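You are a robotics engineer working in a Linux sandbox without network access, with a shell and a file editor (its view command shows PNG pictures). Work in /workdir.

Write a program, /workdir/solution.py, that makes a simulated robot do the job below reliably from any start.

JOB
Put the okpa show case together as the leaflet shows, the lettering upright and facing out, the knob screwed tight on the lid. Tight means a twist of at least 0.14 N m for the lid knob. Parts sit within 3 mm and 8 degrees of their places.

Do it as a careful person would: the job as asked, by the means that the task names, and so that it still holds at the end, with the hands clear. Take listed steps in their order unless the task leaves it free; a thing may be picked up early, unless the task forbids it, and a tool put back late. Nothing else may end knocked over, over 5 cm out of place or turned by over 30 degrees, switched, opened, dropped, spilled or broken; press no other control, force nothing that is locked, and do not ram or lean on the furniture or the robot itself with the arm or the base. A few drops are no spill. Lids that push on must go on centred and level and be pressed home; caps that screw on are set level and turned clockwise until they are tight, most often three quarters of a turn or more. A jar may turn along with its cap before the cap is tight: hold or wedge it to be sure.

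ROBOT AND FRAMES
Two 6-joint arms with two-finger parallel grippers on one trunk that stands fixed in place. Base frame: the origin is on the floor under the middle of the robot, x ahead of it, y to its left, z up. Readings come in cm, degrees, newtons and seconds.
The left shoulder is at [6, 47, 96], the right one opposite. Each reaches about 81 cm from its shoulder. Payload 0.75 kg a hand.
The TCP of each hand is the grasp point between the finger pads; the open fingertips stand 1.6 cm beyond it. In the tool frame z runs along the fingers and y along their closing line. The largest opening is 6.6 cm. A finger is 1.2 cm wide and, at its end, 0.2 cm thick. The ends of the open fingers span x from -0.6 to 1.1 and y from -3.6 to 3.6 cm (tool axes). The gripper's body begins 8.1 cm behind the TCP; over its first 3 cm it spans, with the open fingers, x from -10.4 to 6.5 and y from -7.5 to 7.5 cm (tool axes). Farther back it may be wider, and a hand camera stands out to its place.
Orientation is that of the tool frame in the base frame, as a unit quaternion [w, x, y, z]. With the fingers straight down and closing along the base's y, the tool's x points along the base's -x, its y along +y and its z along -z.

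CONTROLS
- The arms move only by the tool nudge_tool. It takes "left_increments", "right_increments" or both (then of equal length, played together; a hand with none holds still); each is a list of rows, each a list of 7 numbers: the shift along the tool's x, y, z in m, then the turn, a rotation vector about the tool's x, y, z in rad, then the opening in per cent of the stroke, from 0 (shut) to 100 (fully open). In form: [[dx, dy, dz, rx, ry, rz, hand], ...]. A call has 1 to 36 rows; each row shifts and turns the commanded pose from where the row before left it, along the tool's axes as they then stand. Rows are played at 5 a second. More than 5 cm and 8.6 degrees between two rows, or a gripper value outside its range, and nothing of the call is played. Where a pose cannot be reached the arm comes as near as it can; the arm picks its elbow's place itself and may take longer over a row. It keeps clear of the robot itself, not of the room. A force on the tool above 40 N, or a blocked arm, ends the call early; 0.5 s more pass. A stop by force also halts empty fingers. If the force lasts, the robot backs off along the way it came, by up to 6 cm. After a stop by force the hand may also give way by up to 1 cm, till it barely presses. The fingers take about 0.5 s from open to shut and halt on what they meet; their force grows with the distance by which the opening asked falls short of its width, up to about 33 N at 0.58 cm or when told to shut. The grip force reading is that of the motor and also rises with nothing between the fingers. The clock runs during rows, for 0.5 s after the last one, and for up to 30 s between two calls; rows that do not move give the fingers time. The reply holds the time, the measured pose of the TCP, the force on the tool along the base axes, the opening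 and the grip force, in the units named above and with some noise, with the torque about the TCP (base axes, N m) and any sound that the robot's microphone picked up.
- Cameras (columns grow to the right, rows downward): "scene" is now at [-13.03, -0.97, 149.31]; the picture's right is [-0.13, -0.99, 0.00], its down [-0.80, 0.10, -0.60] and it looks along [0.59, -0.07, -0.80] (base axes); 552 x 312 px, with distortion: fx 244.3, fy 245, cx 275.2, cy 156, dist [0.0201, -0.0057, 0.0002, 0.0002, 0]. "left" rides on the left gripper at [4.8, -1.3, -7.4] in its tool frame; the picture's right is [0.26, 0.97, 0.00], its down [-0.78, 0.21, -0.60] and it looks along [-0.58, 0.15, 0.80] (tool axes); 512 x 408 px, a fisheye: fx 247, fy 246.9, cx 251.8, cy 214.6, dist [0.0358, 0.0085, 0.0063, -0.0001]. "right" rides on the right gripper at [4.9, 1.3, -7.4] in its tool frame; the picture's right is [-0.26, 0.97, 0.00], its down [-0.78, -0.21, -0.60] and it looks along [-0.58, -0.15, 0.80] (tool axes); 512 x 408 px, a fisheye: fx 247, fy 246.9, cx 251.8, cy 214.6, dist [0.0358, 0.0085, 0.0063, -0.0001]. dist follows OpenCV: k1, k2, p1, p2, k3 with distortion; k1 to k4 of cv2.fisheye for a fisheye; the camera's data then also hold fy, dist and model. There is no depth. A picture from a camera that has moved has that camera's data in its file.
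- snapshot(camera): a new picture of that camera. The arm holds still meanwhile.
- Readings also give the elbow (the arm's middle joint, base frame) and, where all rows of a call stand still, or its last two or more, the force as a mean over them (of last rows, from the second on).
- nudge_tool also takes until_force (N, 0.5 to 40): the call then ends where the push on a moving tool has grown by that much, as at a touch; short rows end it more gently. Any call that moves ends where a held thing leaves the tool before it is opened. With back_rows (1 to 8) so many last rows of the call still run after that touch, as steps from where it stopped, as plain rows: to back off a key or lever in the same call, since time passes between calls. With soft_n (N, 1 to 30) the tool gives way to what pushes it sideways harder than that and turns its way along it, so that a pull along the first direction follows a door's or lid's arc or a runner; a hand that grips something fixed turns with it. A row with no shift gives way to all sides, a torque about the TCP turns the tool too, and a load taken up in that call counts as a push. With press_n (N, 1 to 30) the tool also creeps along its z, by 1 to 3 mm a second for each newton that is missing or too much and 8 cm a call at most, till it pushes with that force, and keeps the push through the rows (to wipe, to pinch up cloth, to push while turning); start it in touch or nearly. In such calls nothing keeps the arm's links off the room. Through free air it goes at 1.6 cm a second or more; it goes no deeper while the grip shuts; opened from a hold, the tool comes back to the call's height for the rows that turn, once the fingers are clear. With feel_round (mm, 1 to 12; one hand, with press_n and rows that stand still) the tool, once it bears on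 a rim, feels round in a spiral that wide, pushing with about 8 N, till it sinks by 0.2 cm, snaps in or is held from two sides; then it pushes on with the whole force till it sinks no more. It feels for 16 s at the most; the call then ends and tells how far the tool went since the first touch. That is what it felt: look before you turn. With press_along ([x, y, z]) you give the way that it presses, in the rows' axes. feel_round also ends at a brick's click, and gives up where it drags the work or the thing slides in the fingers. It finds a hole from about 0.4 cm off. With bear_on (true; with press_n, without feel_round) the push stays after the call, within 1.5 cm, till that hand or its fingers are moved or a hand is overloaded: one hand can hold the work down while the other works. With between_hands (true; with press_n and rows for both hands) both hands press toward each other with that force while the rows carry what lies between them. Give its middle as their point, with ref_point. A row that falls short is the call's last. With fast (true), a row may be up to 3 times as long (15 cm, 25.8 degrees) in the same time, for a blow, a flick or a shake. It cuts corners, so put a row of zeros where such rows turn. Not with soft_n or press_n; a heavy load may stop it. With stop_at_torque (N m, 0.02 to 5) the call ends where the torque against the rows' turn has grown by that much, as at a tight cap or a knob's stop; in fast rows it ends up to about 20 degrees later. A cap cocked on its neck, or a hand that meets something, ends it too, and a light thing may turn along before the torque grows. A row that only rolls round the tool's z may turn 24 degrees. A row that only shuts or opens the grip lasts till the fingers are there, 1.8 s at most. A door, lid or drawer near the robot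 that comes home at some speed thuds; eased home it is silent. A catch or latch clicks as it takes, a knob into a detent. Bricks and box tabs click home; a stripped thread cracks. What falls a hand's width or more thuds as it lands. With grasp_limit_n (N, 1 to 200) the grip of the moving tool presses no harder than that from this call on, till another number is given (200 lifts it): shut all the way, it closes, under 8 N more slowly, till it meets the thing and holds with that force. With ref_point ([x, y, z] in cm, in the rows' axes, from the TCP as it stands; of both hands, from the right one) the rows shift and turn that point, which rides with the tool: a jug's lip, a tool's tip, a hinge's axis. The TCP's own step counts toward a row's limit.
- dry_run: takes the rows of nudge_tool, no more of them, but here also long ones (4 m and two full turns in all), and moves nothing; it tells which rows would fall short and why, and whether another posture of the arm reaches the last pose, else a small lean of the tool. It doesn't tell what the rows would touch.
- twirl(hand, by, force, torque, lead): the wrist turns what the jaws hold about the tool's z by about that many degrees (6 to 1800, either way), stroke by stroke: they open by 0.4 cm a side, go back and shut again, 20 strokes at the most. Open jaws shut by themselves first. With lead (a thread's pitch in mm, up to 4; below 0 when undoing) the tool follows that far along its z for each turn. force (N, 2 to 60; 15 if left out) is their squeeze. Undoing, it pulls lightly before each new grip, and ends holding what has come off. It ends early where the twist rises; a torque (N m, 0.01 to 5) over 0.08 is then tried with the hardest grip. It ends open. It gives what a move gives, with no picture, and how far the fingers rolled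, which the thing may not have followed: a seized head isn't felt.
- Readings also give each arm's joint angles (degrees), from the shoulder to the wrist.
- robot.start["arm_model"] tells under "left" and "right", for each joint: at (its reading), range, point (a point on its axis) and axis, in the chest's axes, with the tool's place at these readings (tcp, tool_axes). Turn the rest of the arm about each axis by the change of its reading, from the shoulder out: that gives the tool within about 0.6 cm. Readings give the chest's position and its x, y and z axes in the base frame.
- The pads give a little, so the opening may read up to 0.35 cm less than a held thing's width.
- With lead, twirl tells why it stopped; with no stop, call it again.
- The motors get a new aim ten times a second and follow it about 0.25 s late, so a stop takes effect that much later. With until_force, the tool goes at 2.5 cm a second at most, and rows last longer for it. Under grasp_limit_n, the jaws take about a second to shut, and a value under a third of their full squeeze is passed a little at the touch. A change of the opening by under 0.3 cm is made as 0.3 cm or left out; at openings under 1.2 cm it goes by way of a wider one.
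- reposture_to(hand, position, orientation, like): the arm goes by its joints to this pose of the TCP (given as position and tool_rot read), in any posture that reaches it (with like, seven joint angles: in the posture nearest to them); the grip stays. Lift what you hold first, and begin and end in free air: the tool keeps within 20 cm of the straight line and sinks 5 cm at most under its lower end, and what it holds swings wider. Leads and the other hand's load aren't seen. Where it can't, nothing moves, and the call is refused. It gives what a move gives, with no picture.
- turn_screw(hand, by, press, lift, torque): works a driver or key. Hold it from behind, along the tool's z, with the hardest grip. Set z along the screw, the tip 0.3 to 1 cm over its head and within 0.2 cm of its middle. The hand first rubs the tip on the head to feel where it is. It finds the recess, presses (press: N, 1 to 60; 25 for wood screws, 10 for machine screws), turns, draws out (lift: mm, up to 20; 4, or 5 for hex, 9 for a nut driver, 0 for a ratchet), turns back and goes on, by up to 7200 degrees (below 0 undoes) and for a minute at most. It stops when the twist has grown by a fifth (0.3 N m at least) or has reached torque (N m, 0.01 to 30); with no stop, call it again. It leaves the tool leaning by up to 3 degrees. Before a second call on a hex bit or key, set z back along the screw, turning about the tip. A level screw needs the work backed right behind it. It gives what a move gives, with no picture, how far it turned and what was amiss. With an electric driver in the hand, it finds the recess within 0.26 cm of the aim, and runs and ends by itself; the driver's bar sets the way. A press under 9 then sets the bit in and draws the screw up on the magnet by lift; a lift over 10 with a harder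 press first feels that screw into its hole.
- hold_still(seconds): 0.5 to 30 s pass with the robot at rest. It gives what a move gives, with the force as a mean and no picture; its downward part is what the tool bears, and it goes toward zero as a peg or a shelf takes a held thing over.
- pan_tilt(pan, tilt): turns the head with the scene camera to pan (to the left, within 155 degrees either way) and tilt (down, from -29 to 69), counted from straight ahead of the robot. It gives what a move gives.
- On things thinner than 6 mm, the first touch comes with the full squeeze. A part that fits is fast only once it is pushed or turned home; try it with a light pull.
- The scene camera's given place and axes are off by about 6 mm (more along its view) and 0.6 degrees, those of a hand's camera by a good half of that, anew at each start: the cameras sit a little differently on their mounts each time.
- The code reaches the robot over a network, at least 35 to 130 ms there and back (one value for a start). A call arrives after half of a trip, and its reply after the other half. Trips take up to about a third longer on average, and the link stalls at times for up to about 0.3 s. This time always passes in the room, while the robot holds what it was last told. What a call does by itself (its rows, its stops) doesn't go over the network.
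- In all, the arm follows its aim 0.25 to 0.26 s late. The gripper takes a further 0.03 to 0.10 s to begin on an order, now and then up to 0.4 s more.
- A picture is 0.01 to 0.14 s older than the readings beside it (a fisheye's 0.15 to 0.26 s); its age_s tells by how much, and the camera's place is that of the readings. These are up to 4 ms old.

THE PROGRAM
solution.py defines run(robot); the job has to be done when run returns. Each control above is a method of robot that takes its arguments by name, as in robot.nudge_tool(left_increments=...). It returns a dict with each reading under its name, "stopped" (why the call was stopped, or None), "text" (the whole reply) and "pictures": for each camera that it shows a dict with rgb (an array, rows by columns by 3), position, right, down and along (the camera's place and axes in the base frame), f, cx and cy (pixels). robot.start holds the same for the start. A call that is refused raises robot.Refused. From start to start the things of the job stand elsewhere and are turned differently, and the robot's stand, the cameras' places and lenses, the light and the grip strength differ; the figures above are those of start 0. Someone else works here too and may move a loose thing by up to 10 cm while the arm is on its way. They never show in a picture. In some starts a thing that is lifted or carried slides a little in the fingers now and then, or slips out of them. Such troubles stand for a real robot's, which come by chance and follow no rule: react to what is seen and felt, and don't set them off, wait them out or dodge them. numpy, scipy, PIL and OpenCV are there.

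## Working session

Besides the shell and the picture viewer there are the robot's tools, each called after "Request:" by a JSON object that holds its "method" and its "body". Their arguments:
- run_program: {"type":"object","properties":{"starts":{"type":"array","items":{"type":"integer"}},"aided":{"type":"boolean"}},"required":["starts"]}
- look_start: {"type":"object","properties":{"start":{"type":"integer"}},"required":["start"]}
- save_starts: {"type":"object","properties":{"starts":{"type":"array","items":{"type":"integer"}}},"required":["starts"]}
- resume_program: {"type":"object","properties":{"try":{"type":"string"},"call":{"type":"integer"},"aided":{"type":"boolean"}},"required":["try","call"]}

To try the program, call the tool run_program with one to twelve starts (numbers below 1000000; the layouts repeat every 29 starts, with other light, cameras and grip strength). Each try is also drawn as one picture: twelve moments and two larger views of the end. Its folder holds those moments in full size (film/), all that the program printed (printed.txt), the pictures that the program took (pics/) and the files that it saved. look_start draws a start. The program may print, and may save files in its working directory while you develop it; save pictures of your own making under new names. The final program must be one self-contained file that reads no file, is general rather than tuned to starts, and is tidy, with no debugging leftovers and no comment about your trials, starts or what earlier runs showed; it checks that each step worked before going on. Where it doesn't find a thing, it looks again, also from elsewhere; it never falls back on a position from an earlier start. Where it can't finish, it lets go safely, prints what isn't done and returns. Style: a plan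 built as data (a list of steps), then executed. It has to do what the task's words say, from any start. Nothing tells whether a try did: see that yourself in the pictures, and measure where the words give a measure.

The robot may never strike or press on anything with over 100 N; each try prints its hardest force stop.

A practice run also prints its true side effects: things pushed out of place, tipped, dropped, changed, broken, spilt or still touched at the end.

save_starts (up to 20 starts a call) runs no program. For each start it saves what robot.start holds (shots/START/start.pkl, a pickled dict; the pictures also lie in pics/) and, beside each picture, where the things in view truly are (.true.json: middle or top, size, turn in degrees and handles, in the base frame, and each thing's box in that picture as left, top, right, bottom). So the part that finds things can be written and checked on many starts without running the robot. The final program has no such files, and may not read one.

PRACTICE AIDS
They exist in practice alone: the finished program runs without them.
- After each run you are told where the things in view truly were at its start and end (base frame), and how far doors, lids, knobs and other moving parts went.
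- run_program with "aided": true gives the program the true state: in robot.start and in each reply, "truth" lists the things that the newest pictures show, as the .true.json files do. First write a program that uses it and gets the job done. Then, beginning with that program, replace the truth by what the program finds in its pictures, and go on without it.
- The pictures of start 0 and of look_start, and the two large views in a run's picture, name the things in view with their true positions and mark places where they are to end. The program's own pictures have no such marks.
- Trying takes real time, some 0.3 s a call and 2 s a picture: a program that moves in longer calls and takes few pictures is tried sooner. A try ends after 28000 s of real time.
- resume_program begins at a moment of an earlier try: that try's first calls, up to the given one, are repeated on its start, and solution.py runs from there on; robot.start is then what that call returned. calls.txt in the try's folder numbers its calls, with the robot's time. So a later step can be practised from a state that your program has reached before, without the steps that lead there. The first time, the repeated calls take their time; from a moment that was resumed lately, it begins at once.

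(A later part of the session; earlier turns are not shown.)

```bash
cd /workdir && cat src/c3_vision.py src/c4_world.py
```

```text
# ------------------------------------------------------------------------------------------ vision

class Picture:
    def __init__(self, data):
        self.rgb = np.asarray(data['rgb'], np.float32)
        self.focal, self.centre = np.array([data['f'], data.get('fy', data['f'])]), np.array([data['cx'], data['cy']])
        self.dist, self.fisheye = np.r_[data.get('dist', []), np.zeros(5)], data.get('model') == 'fisheye'
        axes = np.array([data['right'], data['down'], data['along']]).T
        self.given = pose(Rotation.from_matrix(axes).as_matrix(), data['position'])

    def project(self, points):
        """Pixels of points given in the camera's frame."""
        k, xy = self.dist, points[..., :2]
        if self.fisheye:
            radius = np.linalg.norm(xy, axis=-1, keepdims=True) + 1e-9
            t = np.minimum(np.arctan2(radius, points[..., 2:]), 1.6)
            return xy / radius * t * (1 + k[0] * t ** 2 + k[1] * t ** 4 + k[2] * t ** 6 + k[3] * t ** 8) * self.focal + self.centre
        xy = xy / np.maximum(points[..., 2:], 1e-3)
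        r2 = np.minimum((xy ** 2).sum(-1, keepdims=True), 3)
        return xy * (1 + k[0] * r2 + k[1] * r2 ** 2) * self.focal + self.centre

    def contains(self, pixels, border=5):
        inside = ((pixels > border) & (pixels < np.array(self.rgb.shape[1::-1]) - 1 - border)).all(-1)
        return inside & (np.linalg.norm(pixels - self.centre, axis=-1) < 277 - border) if self.fisheye else inside

    def colours(self, pixels):
        pixels = pixels.astype(np.float32)
        return np.maximum(cv2.remap(self.rgb, pixels[..., 0], pixels[..., 1], cv2.INTER_CUBIC, borderMode=cv2.BORDER_REPLICATE), 0)


def cues(rgb):
    red, green, blue = np.moveaxis(rgb, -1, 0)
    total = red + green + blue + 30
    return {'blue': (blue - red) / total * 4, 'wood': (red - blue) / total * 7, 'red': (red - green) / total * 3,
            'light': np.log(total) * 2.5}


def glass_edges(colour):
    """How much each step along lines of colours is like that onto a clear, faintly green pane: strength and likeness."""
    light, green = colour.mean(-1), colour[..., 1] - colour[..., 0]
    steps = 6.5 * gaussian_filter1d(np.stack([light / 5, green]), 2.4, axis=2, order=1)
    light = gaussian_filter1d(light, 2.4, axis=1)
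    due = np.stack([(105 - light) * 0.3 / 5, 0.08 * light + 1])
    size = np.linalg.norm(due, axis=0)
    strength = (steps * due).sum(0) / size ** 2
    stray = np.linalg.norm(steps - np.clip(strength, 0, 1.9) * due, axis=0) / size
    return strength, np.clip(1.5 * strength - 0.3, 0, 0.9) / (1 + maximum_filter1d(stray, 7, axis=1) ** 4)


def box_planes(low, high):
    return np.r_[np.c_[np.eye(3), -high], np.c_[-np.eye(3), low]]


def hidden(points, eye, solids):
    """Which points lie behind one of the convex solids (planes with outward normals)."""
    out = np.zeros(len(points), bool)
    for planes in solids:
        near, far = points @ planes[:, :3].T + planes[:, 3] + 0.03, planes[:, :3] @ eye + planes[:, 3] + 0.03
        crossing = near / np.where(near == far, 1e-9, near - far)
        enter, leave = np.where(near > far, crossing, 0).max(1), np.where(near <= far, crossing, 1).min(1)
        out |= np.maximum(enter, 0) < np.minimum(leave, 1)
    return out


@dataclass
class Probes:
    """Points on the visible edges of a shape, with the edge's direction and its inner side."""
    point: np.ndarray
    along: np.ndarray
    inward: np.ndarray
    cue: np.ndarray
    edge: np.ndarray


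def probes(shape, camera, picture, solids, spacing=4.0):
    """The camera's pose and the solids are given in the shape's frame."""
    rows, eye, to_camera = [], camera[:3, 3], inv(camera)
    for index, edge in enumerate(shape.edges):
        along = unit(edge.end - edge.start)
        sight = eye - edge.start
        sight = unit(sight - along * (sight @ along))
        facing = [sight @ n for n in (edge.normal, edge.other) if n is not None]
        if max(facing) < (0.1 if edge.other is None else 0):
            continue
        inward = np.cross(edge.normal, along) if edge.other is None else -edge.normal - edge.other
        cue = edge.crease if edge.other is not None and min(facing) > 0 else edge.cue
        if cue is None or (cue == 'glass' and abs(unit(eye - (edge.start + edge.end) / 2)[1]) < 0.3):
            continue
        line = np.linspace(edge.start, edge.end, 40)
        length = np.r_[0, np.cumsum(np.linalg.norm(np.diff(picture.project(apply(to_camera, line)), axis=0), axis=1))]
        margin = 3 if edge.crease else 1
        if length[-1] > 2 * margin:
            count = min(int((length[-1] - 2 * margin) / spacing) + 1, 40)
            places = np.linspace(margin, length[-1] - margin, 2 * count + 1)[1::2]
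            rows += [(edge.start + t * (edge.end - edge.start), along, inward, cue, index)
                     for t in np.interp(places, length, np.linspace(0, 1, 40))]
    if not rows:
        return None
    columns = [np.array(column) for column in zip(*rows)]
    seen = picture.contains(picture.project(apply(to_camera, columns[0]))) & ~hidden(columns[0], eye, solids)
    return Probes(*[column[seen] for column in columns]) if seen.sum() >= 8 else None


def scan(picture, camera, probe, width):
    """Looks across each probe: pixel, normal, offsets, gradient in linear light, and likeness to the edge."""
    to_camera = inv(camera)
    pixel, ahead, inside = (picture.project(apply(to_camera, probe.point + 0.01 * d)) for d in (0, probe.along, probe.inward))
    tangent = unit(ahead - pixel)
    normal = tangent[:, ::-1] * [1, -1]
    normal *= np.where(((inside - pixel) * normal).sum(1) < 0, -1, 1)[:, None]
    offsets = np.arange(-width - 4, width + 4.1, 0.5)
    line = pixel[:, None] + normal[:, None] * offsets[:, None]
    colour = np.mean([picture.colours(line + tangent[:, None] * k) for k in range(-2, 3)], 0)
    contrast, gradient = (np.linalg.norm(gaussian_filter1d(c, 1.2, axis=1, order=1), axis=2) for c in (colour, colour ** 2))
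    likeness = contrast / (contrast + 2.5) * picture.contains(line, 1)
    maps = cues(colour)
    for cue in set(probe.cue) - {'any'}:
        rows = probe.cue == cue
        if cue == 'crease':
            likeness[rows] *= 0.5
        elif cue == 'glass':
            wide = np.mean([picture.colours(line[rows] + tangent[rows, None] * k) for k in range(-4, 5)], 0)
            gradient[rows], likeness[rows] = glass_edges(wide)
            likeness[rows] *= picture.contains(line[rows], 1)
        else:
            level = maps[cue.strip('-')][rows] * (-1 if cue[0] == '-' else 1)
            likeness[rows] *= np.clip(2 * (np.roll(level, -5, 1) - np.roll(level, 5, 1)) - 0.2, 0, 1)
    return pixel, normal, offsets[8:-8], gradient[:, 8:-8], likeness[:, 8:-8]


def nearest_edges(offsets, gradient, likeness):
    """For each probe the offset of the best edge near it, to a fraction of a pixel, and its likeness."""
    rows = np.arange(len(gradient))
    likeness = likeness * (gradient >= np.roll(gradient, 1, 1)) * (gradient >= np.roll(gradient, -1, 1))
    likeness[:, [0, -1]] = 0
    at = np.clip((likeness * np.exp(-0.5 * (offsets / 1.5) ** 2)).argmax(1), 1, len(offsets) - 2)
    before, top, after = (gradient[rows, at + k] for k in (-1, 0, 1))
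    return offsets[at] + np.clip(0.25 * (before - after) / np.minimum(before - 2 * top + after, -1e-6), -0.5, 0.5), likeness[rows, at]


@dataclass
class Match:
    """Camera pose in a shape's frame as its edges give it, with the information and the share of edges found."""
    camera: np.ndarray
    information: np.ndarray
    slope: np.ndarray
    share: float
    count: int
    probe: Probes
    found: np.ndarray


def match(picture, shape, guess, covariance, solids):
    """Fits a shape to a picture: a random search within the covariance, then robust least squares."""
    random, prior, change = np.random.default_rng(0), np.linalg.inv(covariance), np.zeros(6)
    width = None
    for finishing in range(8):
        camera = guess @ exp(change)
        probe = probes(shape, camera, picture, solids)
        if probe is None:
            return None
        base = picture.project(apply(inv(camera), probe.point))
        motion = np.stack([picture.project(apply(inv(guess @ exp(change + 1e-4 * d)), probe.point)) - base for d in np.eye(6)], -1) / 1e-4
        if width is None:
            doubt = np.percentile(np.sqrt(np.einsum('nij,jk,nik->n', motion, covariance, motion)), 75)
            width, scope = float(np.clip(np.ceil(2.5 * doubt), 4, 32)), 1.0
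        pixel, normal, offsets, gradient, likeness = scan(picture, camera, probe, width)
        jacobian, rows = np.einsum('ni,nij->nj', normal, motion), np.arange(len(pixel))
        weight = np.minimum(1, 5 / np.bincount(probe.edge)[probe.edge])
        if width >= 4:
            mean, scatter = np.zeros(6), covariance * scope ** 2 * 1.5
            for blur in width / np.array([5, 7, 10, 14, 20]):
                score = gaussian_filter1d(maximum_filter1d(likeness ** 2, 2 * int(blur) + 1, axis=1), 2 * blur, axis=1, mode='constant')
                trials = random.multivariate_normal(mean, scatter, 1200, method='eigh', check_valid='ignore')
                columns = np.clip(np.rint(2 * (trials @ jacobian.T + width)).astype(int), 0, len(offsets) - 1)
                total = score[rows, columns] @ np.sqrt(weight) - 0.25 * np.einsum('ni,ij,nj->n', trials + change, prior, trials + change)
                best = trials[np.argsort(-total)[:50]]
                mean, scatter = best.mean(0), np.cov(best.T) * 1.5
            change, width, scope = change + mean, (np.ceil(width * 0.45) if width > 9 else 3.0), scope * 0.45
            continue
        (offset, quality), step = nearest_edges(offsets, gradient, likeness), np.zeros(6)
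        for _ in range(8):
            trust = weight * quality ** 2 * (quality > 0.12) / (1 + ((offset - jacobian @ step) / (0.3 * width)) ** 2) ** 2 / 0.35 ** 2
            information = jacobian.T @ (jacobian * trust[:, None])
            step = np.linalg.solve(information + prior, jacobian.T @ (trust * offset) - prior @ change)
        change, width = change + step, width - 0.5
        if width < 2:
            break
    residual = offset - jacobian @ step
    found = (quality > 0.2) & (np.abs(residual) < 1)
    return Match(guess @ exp(change), information, jacobian.T @ (trust * residual), found.mean(), int(found.sum()), probe, found)


# ----------------------------------------------------------------------------- estimate of the room

class Thing:
    """A frame that rides on its parent, with six entries in the world's covariance."""

    def __init__(self, world, name, parent, local, covariance, shape=None):
        self.world, self.name, self.parent, self.local, self.shape = world, name, parent, local, shape
        self.at = world.enrol(self, covariance)

    @property
    def pose(self):
        return self.local if self.parent is None else self.parent.pose @ self.local

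    def jacobian(self):
        out = np.zeros((6, len(self.world.covariance))) if self.parent is None else self.parent.jacobian()
        out[:, self.at] += adjoint(self.pose)
        return out

    def correct(self, change):
        self.local = self.local @ exp(change)

    def solids(self):
        return [] if self.shape is None else [box_planes(*box) @ inv(self.pose) for box in self.shape.screens]


class Hand:
    """The true tool frame: the read joint angles plus lasting offsets and backlash."""
    OFFSET, PLAY, PLAY_TRAVEL = 2.0, np.array([0.17, 0.08, 0.08, 0.15, 0.12, 0.2]), np.array([0.5, 10, 10, 1, 3, 0.5])

    def __init__(self, world, name, readings):
        self.world, self.name, self.side, self.shape = world, name, 1 if name == 'left' else -1, None
        self.base = Thing(world, name + ' base', None, shift(*shoulder(self.side)), spread(0.15, 0.15, 0.15, 0.15, 0.15, 0.15))
        self.at = world.enrol(self, np.diag(np.radians(np.r_[[self.OFFSET] * 6, self.PLAY]) ** 2))
        self.errors, self.joints = np.zeros(12), None
        self.take(readings)

    def take(self, readings):
        w, *xyz = readings[self.name + '_tool_rot']
        self.read = pose(Rotation.from_quat([*xyz, w]).as_matrix(), readings[self.name + '_position'])
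        self.opening, self.force = readings[self.name + '_opening'], np.array(readings[self.name + '_contact_force'])
        joints = np.delete(np.array(readings[self.name + '_joint angles'], float), 2)
        if self.joints is not None:
            self.slacken(np.maximum(np.abs(joints - self.joints) - 0.11, 0))
        self.joints = joints

    def slacken(self, travel):
        """Joints that have moved forget their backlash, and their offsets drift a little."""
        keep, covariance = np.r_[np.ones(6), np.exp(-travel / self.PLAY_TRAVEL)], self.world.covariance
        self.errors *= keep
        covariance[self.at] *= keep[:, None]
        covariance[:, self.at] *= keep
        covariance[self.at, self.at] += np.diag(np.radians(1) ** 2 * np.r_[0.015 ** 2 * travel, self.PLAY ** 2 * (1 - keep[6:] ** 2)])

    @property
    def offsets(self):
        return self.errors[:6] + self.errors[6:]

    @property
    def mount(self):
        return self.base.pose @ shift(*-shoulder(self.side))

    @property
    def pose(self):
        return self.mount @ forward(self.joints + self.offsets, self.side) @ inv(forward(self.joints, self.side)) @ self.read

    def posture(self, tool):
        """Joint readings at which the tool truly has this pose."""
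        return inverse(inv(self.mount) @ tool, self.side) - self.offsets

    def jacobian(self):
        out = self.base.jacobian()
        out[:, self.at] = np.tile(screws(self.joints + self.offsets, self.side), 2)
        return out

    def correct(self, change):
        self.errors = self.errors + np.degrees(change)

    def solids(self):
        back, forearm = inv(self.pose), inv(links(self.joints + self.offsets, self.side)[2])
        hulls = [ConvexHull(finger_corners(self.opening, side)).equations - [0, 0, 0, 0.1] for side in (1, -1)]
        hulls += [box_planes(*box) for box in BODY_BOXES]
        return [planes @ back for planes in hulls] + [box_planes(*block(17, 3.5, -3.5, 3.5, x=15)) @ forearm]


class World:
    """One Kalman filter over the arms' errors, the cameras' mounts and the poses of all things."""

    def __init__(self):
        self.members, self.covariance = [], np.zeros((0, 0))

    def enrol(self, member, covariance):
        at = slice(len(self.covariance), len(self.covariance) + len(covariance))
        self.covariance = np.pad(self.covariance, (0, len(covariance)))
        self.covariance[at, at] = covariance
        self.members.append(member)
        return at

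    def relation(self, frame, base):
        """Pose of a frame in another, and how it changes with the state."""
        return inv(base.pose) @ frame.pose, adjoint(inv(frame.pose)) @ (frame.jacobian() - base.jacobian())

    def doubt(self, frame, base):
        jacobian = self.relation(frame, base)[1]
        return jacobian @ self.covariance @ jacobian.T + spread(*[0.003] * 6)

    def fuse(self, frame, base, measured, information, slope=np.zeros(6)):
        """Takes in a measured pose of a frame in another."""
        total = np.zeros(len(self.covariance))
        for _ in range(3):
            now, jacobian = self.relation(frame, base)
            gain = self.covariance @ jacobian.T @ np.linalg.inv(np.eye(6) + information @ jacobian @ self.covariance @ jacobian.T)
            change = gain @ (slope + information @ (jacobian @ total - log(inv(measured) @ now))) - total
            for member in self.members:
                member.correct(change[member.at])
            total += change
        self.covariance -= gain @ information @ jacobian @ self.covariance
        self.covariance = (self.covariance + self.covariance.T) / 2

    def attach(self, thing, parent):
        """From now on the thing rides on this parent, where it is."""
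        local, jacobian = self.relation(thing, parent)
        mapping = np.eye(len(self.covariance))
        mapping[thing.at] = jacobian
        self.covariance = mapping @ self.covariance @ mapping.T
        thing.parent, thing.local = parent, local

    def put(self, thing, parent, local, covariance):
        """Forgets where the thing was and starts from this guess."""
        self.covariance[thing.at] = self.covariance[:, thing.at] = 0
        self.covariance[thing.at, thing.at] = covariance
        thing.parent, thing.local = parent, local

    def loosen(self, thing, covariance, about=np.eye(4)):
        """The thing may have moved by this much, counted at a frame given in its own."""
        self.covariance[thing.at, thing.at] += adjoint(about) @ covariance @ adjoint(about).T

    def measure(self, picture, camera, thing, extra=np.zeros((6, 6))):
        guess = inv(thing.pose) @ camera.pose
        solids = [planes @ thing.pose for member in self.members for planes in member.solids()]
        back = adjoint(inv(guess))
        return match(picture, thing.shape, guess, self.doubt(camera, thing) + back @ extra @ back.T, solids)

    def observe(self, picture, camera, thing):
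        """Refines the estimate with the thing's edges in this picture, if enough of them are there."""
        result = self.measure(picture, camera, thing)
        good = result is not None and result.share >= thing.shape.share and result.count >= 10
        if good:
            self.fuse(camera, thing, result.camera, result.information, result.slope)
        self.seen(picture, camera, thing, result, good)  # DEV
        return good

    def seen(self, *a):  # DEV
        pass  # DEV
```

```bash
cd /workdir && cat src/c5_arm.py src/c6_planning.py
```

```text
# ------------------------------------------------------------------------------------------ motion

STROKE = 6.61


class Arm(Hand):
    """Commands one arm.  The rows are relative, so the arm keeps its own account of the commanded pose."""
    FRICTION, LEARNING = np.array([0.26, 0.66, 0.36, 0.06, 0.06, 0.12]), np.array([0.5, 0.5, 0.5, 0.3, 0.3, 0.3])

    def __init__(self, world, name, start):
        super().__init__(world, name, start)
        self.mounting = inv(self.read) @ Picture(start['pictures'][name]).given
        self.camera = Thing(world, name + ' camera', self, self.mounting, spread(0.25, 0.25, 0.35, 0.25, 0.25, 0.25))
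        self.sag, self.drag = np.array([0, -1.1, -0.5, 0, 0, 0.0]), np.zeros(6)
        self.grip, self.held = 100.0, None
        self.anchor()

    def anchor(self):
        self.aim = self.command(self.joints + self.sag)

    def command(self, joints):
        return forward(joints, self.side)

    def rows(self, aims):
        out = []
        for aim in aims:
            change, self.aim = log(inv(self.aim) @ aim), aim
            out.append([*map(float, change[:3] / 100), *map(float, change[3:]), float(self.grip)])
        return out

    def aims(self, postures):
        """Commanded poses that make up for sag and friction along these postures."""
        out, last = [], inverse(self.read, self.side)
        for posture in postures:
            self.drag = np.clip(self.drag + 5 * (posture - last), -self.FRICTION, self.FRICTION)
            out.append(self.command(posture + self.sag + self.drag))
            last = posture
        return out

    def learn_sag(self, travel):
        """After a move through free air, splits each joint's lag into sag and friction."""
        lag = wrap(inverse(self.aim, self.side) - inverse(self.read, self.side))
        self.sag += self.LEARNING * (1 + min(travel / 10, 1)) * (lag - self.drag - self.sag)
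        self.sag[:3] = np.clip(self.sag, lag - self.FRICTION, lag + self.FRICTION)[:3]
        self.drag = np.clip(lag - self.sag, -self.FRICTION, self.FRICTION)

    def line(self, goal, step=1.0, angle=3.0):
        """Postures on the straight way to a true tool pose."""
        return [self.posture(tool) for tool in between(self.pose, goal, step, angle)]


class Robot:
    """The two arms and three cameras, and the world as they know it."""

    def __init__(self, link):
        self.link, self.world = link, World()
        self.arms = [Arm(self.world, name, link.start) for name in ('left', 'right')]
        self.left, self.right = self.arms
        self.scene_camera = Thing(self.world, 'scene camera', None, Picture(link.start['pictures']['scene']).given,
                                  spread(0.5, 0.5, 0.8, 0.5, 0.5, 0.5))

    def take(self, reply):
        for arm in self.arms:
            arm.take(reply)
        return reply

    def play(self, aims, rest=1, **options):
        """Plays commanded poses, given by arm; returns why the motion ended early, if it did."""
        count = max(map(len, aims.values())) + rest
        aims = {arm: list(poses) + [poses[-1]] * (count - len(poses)) for arm, poses in aims.items()}
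        for first in range(0, count, 36):
            rows = {arm.name + '_increments': arm.rows(poses[first:first + 36]) for arm, poses in aims.items()}
            reply = self.take(self.link.nudge_tool(**rows, **options))
            reason = reply['stopped'] or ('out of reach' if 'out of reach' in reply['text'] else None)
            if reason:
                for arm in aims:
                    arm.anchor()
                return reason
        return None

    def follow(self, paths, **options):
        """Moves arms through free air along postures."""
        reason = self.play({arm: arm.aims(postures) for arm, postures in paths.items()}, **options)
        if reason:
            raise Trouble(f'the arm stopped on its way: {reason}')
        for arm, postures in paths.items():
            arm.learn_sag(np.ptp(postures, axis=0).max())

    def glide(self, arm, goal, step=1.0):
        self.follow({arm: arm.line(goal, step, 3 * step)})

    def set_grip(self, arm, width, **options):
        arm.grip = float(np.clip(100 * width / STROKE, 0, 100))
        self.play({arm: [arm.aim]}, **options)

    def snapshot(self, arm=None):
        """A new picture of an arm's camera, or of the scene camera, and that camera."""
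        name = 'scene' if arm is None else arm.name
        return Picture(self.link.snapshot(camera=name)['pictures'][name]), self.scene_camera if arm is None else arm.camera

    def look(self, arm, things):
        """Refines the estimate with one picture; returns the things that were seen where expected."""
        picture, camera = self.snapshot(arm)
        return [thing for thing in things if self.world.observe(picture, camera, thing)]


def paced(waypoints, side, step=3.5, angle=7.0):
    """Postures along straight joint moves, one a row, with a gentle start and end."""
    fine = np.vstack([np.linspace(a, b, 60) for a, b in zip(waypoints, waypoints[1:])])
    tools = forward(fine, side)
    moves = np.linalg.norm(np.diff(tools[:, :3, 3], axis=0), axis=1)
    turns = np.degrees((Rotation.from_matrix(tools[:-1, :3, :3]).inv() * Rotation.from_matrix(tools[1:, :3, :3])).magnitude())
    time = np.r_[0, np.cumsum(np.max([moves / step, turns / angle, np.abs(np.diff(fine, axis=0)).max(1) / 9], 0) + 1e-9)]
    count = int(time[-1]) + 3
    speed = np.minimum(1, np.minimum(np.arange(1, count + 1), np.arange(count, 0, -1)) / 3)
    return [np.array([np.interp(t, time, joint) for joint in fine.T]) for t in np.cumsum(speed) / speed.sum() * time[-1]]


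# ---------------------------------------------------------------------------------------- planning

PLATFORM = block(25, 70, 0, 84, x=-5.5)
TABLE = block(60, 150, -5, 0, x=75)
UPPER_ARM_BOX, FOREARM_BOX = block(5.5, 4.5, -12, 33, x=2.5), block(18, 3.5, -3.5, 3.5, x=15)
BODY_POINTS = np.vstack([box_points(*box, 2.6) for box in GRIPPER_BOXES])
FOREARM_POINTS = np.linspace((0, 0, 0), (FOREARM, 0, 0), 8)


def hand_points(opening):
    """Points on the gripper, in the tool frame, and the room that each of them needs."""
    sections = np.array([finger_corners(opening, side) for side in (1, -1)]).reshape(2, 3, 4, 3)
    rings = np.concatenate([np.linspace(sections[:, 0], sections[:, 1], 7), sections[None, :, 2]])
    fingers = np.concatenate([rings, (rings[:, :, :2] + rings[:, :, 2:]) / 2], 2).reshape(-1, 3)
    return np.vstack([fingers, BODY_POINTS]), np.r_[np.interp(fingers[:, 2], (-4.5, 1.5), (0.5, 0.1)), np.full(len(BODY_POINTS), 0.9)]


def gripper_boxes(tool, opening):
    return [(tool, box) for box in GRIPPER_BOXES + [block(2.7, opening / 2 + 3, -8.1, -3), block(1.5, opening / 2 + 1.5, -3, 1.6)]]


def arm_boxes(arm, joints=None):
    frames = links((arm.joints if joints is None else joints) + arm.offsets, arm.side)
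    return [(frames[1], UPPER_ARM_BOX), (frames[2], FOREARM_BOX)] + gripper_boxes(frames[-1], arm.opening)


def boxes_of(thing, at=None):
    return [(thing.pose if at is None else at, box) for box in thing.shape.boxes]


class Space:
    """Boxes, each with its pose, to keep clear of."""

    def __init__(self, boxes):
        self.boxes = [(inv(at @ shift(*(low + high) / 2)), (high - low) / 2) for at, (low, high) in boxes]

    def distance(self, points, limit=8.0):
        """For each row of points, the distance of each point from the nearest box."""
        out = np.full(points.shape[:-1], limit)
        middle = points.mean(1)
        radius = np.linalg.norm(points - middle[:, None], axis=2).max(1)
        for back, half in self.boxes:
            rows = np.linalg.norm(np.maximum(np.abs(apply(back, middle)) - half, 0), axis=1) < radius + limit
            if rows.any():
                excess = np.abs(apply(back, points[rows])) - half
                out[rows] = np.minimum(out[rows], np.linalg.norm(np.maximum(excess, 0), axis=2) + np.minimum(excess.max(2), 0))
        return out

    def hand_room(self, tools, opening):
        points, need = hand_points(opening)
        return (self.distance(apply(np.array(tools), points)) - need).min(1)

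    def room(self, arm, postures, opening, load=None):
        """Spare room round the arm, and round the points of its load, in each posture."""
        frames = links(np.array(postures) + arm.offsets, arm.side)
        room = np.minimum(self.hand_room(frames[-1], opening), self.distance(apply(frames[2], FOREARM_POINTS), 14.0).min(1) - 5.5)
        return room if load is None else np.minimum(room, self.distance(apply(frames[-1], load)).min(1))


def strain(arm, postures):
    """A cost for each posture that is zero in comfort and infinite out of range."""
    q = np.atleast_2d(postures)
    elbow = np.minimum(q[:, 2], q[:, 2] + arm.offsets[2])
    margin = np.min([(elbow - 25) / 26, (150 - q[:, 2]) / 15, (q[:, 1] + 80) / 15, (66 - q[:, 1]) / 10, (q[:, 4] - 12) / 15,
                     (120 - q[:, 4]) / 15, (120 - np.abs(q[:, 3])) / 30, (168 - np.abs(q[:, 5])) / 15, (100 - np.abs(q[:, 0])) / 15], 0)
    return np.where(margin > 0, 1.5 * (1 - np.minimum(margin, 1)) ** 2 + (np.maximum(42 - elbow, 0) / 7) ** 2, np.inf)


def route(arm, goal, space, opening, load=None):
    """Waypoints (postures) from where the arm is to a true tool pose, clear of everything."""
    ends = [inverse(arm.read, arm.side), arm.posture(goal)]
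    end_places = forward(np.array(ends), arm.side)[:, :3, 3]
    end_rooms = space.room(arm, ends, opening, load)

    def clear(a, b):
        postures = np.linspace(a, b, int(np.abs(b - a).max() / 2.0) + 3)
        away = np.linalg.norm(forward(postures, arm.side)[:, None, :3, 3] - end_places, axis=2)
        need = np.minimum(2.5, (np.minimum(0.8 * end_rooms, end_rooms - 0.15) + 0.15 * away).min(1))
        return (space.room(arm, postures, opening, load) >= need).all()

    def near(tool):
        inward = unit((shoulder(arm.side) - tool[:3, 3]) * [1, 1, 0])
        moves = [up * Z + back * way for up in (0, 5, 10, 17) for back in (0, 6, 13) for way in (inward, -X) if back or way is inward]
        vias = [arm.posture(shift(*move) @ tool) for move in moves[1:] if stretch(shift(*move) @ tool, arm.side) < REACH]
        return [via for via in vias if np.isfinite(strain(arm, via)[0])]

    if clear(*ends):
        return ends
    random = np.random.default_rng(1)
    loose = [ends[0] + (ends[1] - ends[0]) * random.uniform(0, 1, 6) + random.normal([0, -12, 5, 0, 0, 0], [14, 14, 16, 15, 18, 15])
             for _ in range(60)]
    nodes = np.array(ends + near(arm.pose) + near(goal) + [q for q in loose if np.isfinite(strain(arm, q)[0])])
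    length = np.linalg.norm((nodes[:, None] - nodes) * [1, 1, 0.7, 0.3, 0.4, 0.2], axis=2) + 6
    blocked = np.r_[False, False, space.room(arm, nodes[2:], opening, load) < np.minimum(1.5, end_rooms.min())]
    length[blocked], length[:, blocked], length[0, 1], checked = np.inf, np.inf, np.inf, set()
    for _ in range(400):
        previous = dijkstra(length, indices=0, return_predecessors=True)[1]
        if previous[1] < 0:
            break
        path = [1]
        while path[0] != 0:
            path.insert(0, previous[path[0]])
        for leg in zip(path, path[1:]):
            if leg not in checked and not clear(*nodes[list(leg)]):
                length[leg] = np.inf
                break
            checked.add(leg)
        else:
            return list(nodes[path])
    raise Trouble(f'no clear way for the {arm.name} arm')


@dataclass
class Kind:
    """How parts of one kind are held: grasps (tool pose in the part's frame, cost), and sizes."""
    shape: Shape
    grasps: list
    width: float
    opening: float
    stand_depth: float
    seat_depth: float
    give: float
    feet: list
    sights: list
    drops: tuple = (0.0,)
    leans: tuple = (0.0,)


def make_kind(shape, grasps, width, opening, *more):
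    space = Space([(np.eye(4), box) for box in shape.boxes])
    rooms = space.hand_room([grasp for grasp, _ in grasps], width + 1.3)
    return Kind(shape, [grasp for grasp, room in zip(grasps, rooms) if room > 0], width, opening, *more)


def slants(azimuths, tilts):
    """Tool orientations and their costs; the camera sees the work best from the low side."""
    return [(pointing(azimuth, tilt, roll), (tilt / 40) ** 2 + 0.3 * bool(roll))
            for azimuth in azimuths for tilt in tilts for roll in (0, 180) if tilt or not roll]


def stacked(outline, *heights):
    return [(x, y, z) for x, y in outline for z in heights]


def post_kind():
    grasps = [(shift(z=height) @ slant, cost + extra) for height, extra in ((13.5, 0.1), (11.0, 0), (8.0, 0.2))
              for slant, cost in slants((0, 90, 180, 270), range(0, 71, 10))]
    return make_kind(post_shape(), grasps, 2 * POST_HALF, 3.8, RACK_TOP - BOARD_TOP, SOCKET_DEPTH, 0.5, oblong(0.8, 0.8),
                     stacked(oblong(1.3, 1.3), SOCKET_DEPTH + 0.1, 4.5, 10))


def pane_kind(half_length):
    grasps = [(shift(x, 0, PANE_HEIGHT - 1.3) @ slant, cost + (x / 5) ** 2) for x in (0, 1.5, -1.5, 3, -3, 4.5, -4.5)
              for slant, cost in slants((0, 180), range(0, 61, 10))]
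    return make_kind(pane_shape(half_length), grasps, 2 * PANE_HALF, 2.4, 2.1, POST_LENGTH - SOCKET_DEPTH, 0.5,
                     oblong(half_length, 0), stacked(oblong(half_length, 0)[:2], 15, 18, 22) + [(0, 0, 12.6)],
                     (0.0, 1.0, 2.0, 3.0), (0.0, 3.0))


def down_to(height, slant, aside=0.0):
    """A grasp on an upright axis with the fingertips just across it and their lowest point at this height."""
    sine = np.linalg.norm(slant[:2, 2])
    tool = slant @ shift(-max(aside, 0.6 * sine), 0, sine - 1.56)
    return shift(z=height - apply(tool, finger_corners(0, 1)[:4])[:, 2].min()) @ tool


def frame_kind():
    bars = [(shift(x, side * SOCKET_AT[1]), (0, 180), (x / 6) ** 2) for side in (1, -1) for x in (0, 3, -3, 6, -6)]
    bars += [(shift(side * SOCKET_AT[0], y), (90, 270), 0.8 + (y / 5) ** 2) for side in (1, -1) for y in (0, 3, -3)]
    grasps = [(at @ down_to(0.3, slant, 0.3), 2 * cost + extra) for at, azimuths, extra in bars
              for slant, cost in slants(azimuths, range(0, 41, 10))]
    return make_kind(frame_shape(), grasps, CASE_HALF[0] - FRAME_INNER[0], 5.2, 0.5, FRAME_SOCKET, 2.0, oblong(*SOCKET_AT),
                     stacked(oblong(CASE_HALF[0] + 0.3, CASE_HALF[1] + 0.3), 0, 3))


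def lid_kind():
    grasps = [(down_to(LID_PLATE[1] + 0.25, slant, 0.25), cost) for slant, cost in slants(range(0, 360, 15), range(0, 51, 10))]
    return make_kind(lid_shape(), grasps, 2 * BOSS_RADIUS, 4.8, 0.5, LID_PLATE[0], 3.0, oblong(*LID_PLUG),
                     stacked(oblong(*SOCKET_AT), 0.9, 3))


def knob_kind():
    grasps = [(down_to(0.45, slant), cost) for slant, cost in slants(range(0, 360, 18), range(0, 51, 10))]
    return make_kind(knob_shape(), grasps, 2 * KNOB_RADIUS, 5.4, 0.5, STUD_TOP - THREAD_START, 10.0, [(0, 0)],
                     stacked(oblong(1.5, 1.5), -1.6, 0.6, 2.5))


@dataclass
class Hold:
    """A way for one arm to have a part in hand where it rests: let go this far above, and leave by this move."""
    arm: Arm
    grasp: np.ndarray
    cost: float
    exit: np.ndarray
    drop: float
    lean: np.ndarray

    def tool(self, rest):
        return rest @ self.lean @ self.grasp


EXITS = [shift(z=-7), shift(3.5, 0, -4), shift(-3.5, 0, -4), shift(z=-4.5), shift(4, 0, -1), shift(-4, 0, -1)]


def hold(arm, kind, grasp, rest, rise, space, drops=(0.0,), lean=np.eye(4)):
    """The hold with this grasp on a part that rests at this pose and has to rise so far, or None."""
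    rest = rest @ lean
    if stretch(shift(z=rise) @ rest @ grasp, arm.side) > REACH + 1.3:
        return None
    itself = Space([(rest, box) for box in kind.shape.boxes])
    for drop in drops:
        tool = shift(z=drop) @ rest @ grasp
        postures = [arm.posture(shift(z=height) @ rest @ grasp) for height in np.linspace(drop, rise, 4)]
        cost = strain(arm, postures).max()
        if not np.isfinite(cost) or np.ptp(postures, axis=0).max() > 60:
            return None
        room = space.room(arm, postures, kind.opening).min()
        for way in EXITS if room > 0 else ():
            out = [arm.posture(tool @ way), arm.posture(between(tool, tool @ way, 2.5)[0])]
            if (np.isfinite(strain(arm, out)).all() and np.abs(out[0] - postures[0]).max() < 45
                    and space.room(arm, out, kind.opening).min() > 0 and itself.hand_room([tool @ way], kind.width)[0] > 1.2):
                cost = max(cost, strain(arm, out).max()) + 0.35 * drop + 0.6 * max(0.0, 1 - room) + apart(lean, np.eye(4))[1] / 3
                return Hold(arm, grasp, cost, way, drop, lean)
    return None


def sharing(kind, grasp):
    """Which of a kind's grasps leave room for a hand with this one, also as either of them backs off."""
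    grasps, opening = np.array([other for other, _ in kind.grasps]), kind.opening
    here, backed = (Space(gripper_boxes(grasp @ way, opening)) for way in (np.eye(4), EXITS[0]))
    return np.min([here.hand_room(grasps, opening), here.hand_room(grasps @ EXITS[0], opening), backed.hand_room(grasps, opening)], 0) > 0.8


def meeting(kind, giver, taker, space):
    """A pose in the air at which one arm can hand a part to the other, or None."""
    options = []
    for x, y, yaw in itertools.product((30, 37, 44), (-9, 0, 9), range(0, 360, 20)):
        at = flat(x, y, 93.5, yaw)
        if max(stretch(at @ h.grasp, h.arm.side) for h in (giver, taker)) < REACH - 1:
            postures = [[h.arm.posture(at @ h.grasp @ way) for way in (np.eye(4), EXITS[0])] for h in (giver, taker)]
            cost = sum(strain(h.arm, q).max() + abs(q[0][3]) / 200 for h, q in zip((giver, taker), postures))
            if np.isfinite(cost):
                options.append((cost, at, postures))
    for cost, at, (giving, taking) in sorted(options, key=lambda option: option[0])[:5]:
        if min(space.room(giver.arm, giving, kind.opening).min(), space.room(taker.arm, taking, kind.opening).min(),
               Space(arm_boxes(giver.arm, giving[0])[:2]).room(taker.arm, taking, kind.opening).min()) > 2:
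            return at
    return None


POST_SEATS = [flat(*SOCKET_AT * corner, PLINTH_TOP - SOCKET_DEPTH, 180 + 90 * i) for i, corner in enumerate(CORNERS)]
SHORT_SEATS = [flat(side * SOCKET_AT[0], 0, PLINTH_TOP, side * 90) for side in (1, -1)]
LONG_SEATS = [flat(0, side * SOCKET_AT[1], PLINTH_TOP, 90 + side * 90) for side in (1, -1)]
FRAME_SEAT = shift(z=PLINTH_TOP - SOCKET_DEPTH + POST_LENGTH - FRAME_SOCKET)
LID_SEAT = shift(z=FRAME_HEIGHT - LID_PLATE[0])
KNOB_SEAT = shift(z=THREAD_START)
HALF_TURN, HOVER, RELAY_COST = turn('z', 180), 1.5, 2.5


def upright(grasps):
    return [(grasp, cost) for grasp, cost in grasps if grasp[2, 2] < -0.999]


def reach_cost(side, grasps, places):
    """For each place (an array of poses) a rough cost of having a part in hand there, from the wrist's reach alone."""
    wrists = apply(places, [grasp[:3, 3] - WRIST_TO_TCP * grasp[:3, 2] for grasp, _ in grasps])
    beyond = np.maximum(np.linalg.norm(wrists - shoulder(side), axis=2) - 55, 0)
    return (np.array([cost for _, cost in grasps]) + (beyond / 3) ** 2 + 4 * np.maximum(beyond - 3.3, 0)).min(1)


def work_place(plinth, boards, jobs):
    """Where on the table the plinth is best reached for all jobs: (grasps, raised seat, the side that fetches, relay cost)."""
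    front = min(apply(board.pose, np.c_[oblong(*BOARD_HALF), np.zeros(4)])[:, 0].min() for board in boards) - 1.5
    here = plinth.pose
    places = np.array([flat(x, y, here[2, 3], heading(here) + yaw) for x in front + np.arange(9.5, 22, 1.0)
                       for y in np.arange(-26, 26, 1.0) for yaw in range(-28, 29, 4)])
    corners = apply(places, np.c_[oblong(*CASE_HALF), np.zeros(4)])
    spare = corners[..., 0].min(1) - front
    for board, side in zip(boards, (1, -1)):
        spare = np.minimum(spare, (-side * apply(inv(board.pose), corners)[..., 1]).min(1) - BOARD_HALF[1] - 0.9)
    usable = spare >= min(0, spare.max())
    places = places[usable]
    cost = 0.01 * np.linalg.norm(places[:, :3, 3] - here[:3, 3], axis=1)
    for grasps, seat, side, relay in jobs:
        cost += np.minimum(reach_cost(side, grasps, places @ seat), reach_cost(-side, grasps, places @ seat) + relay)
    return places[cost.argmin()]
```

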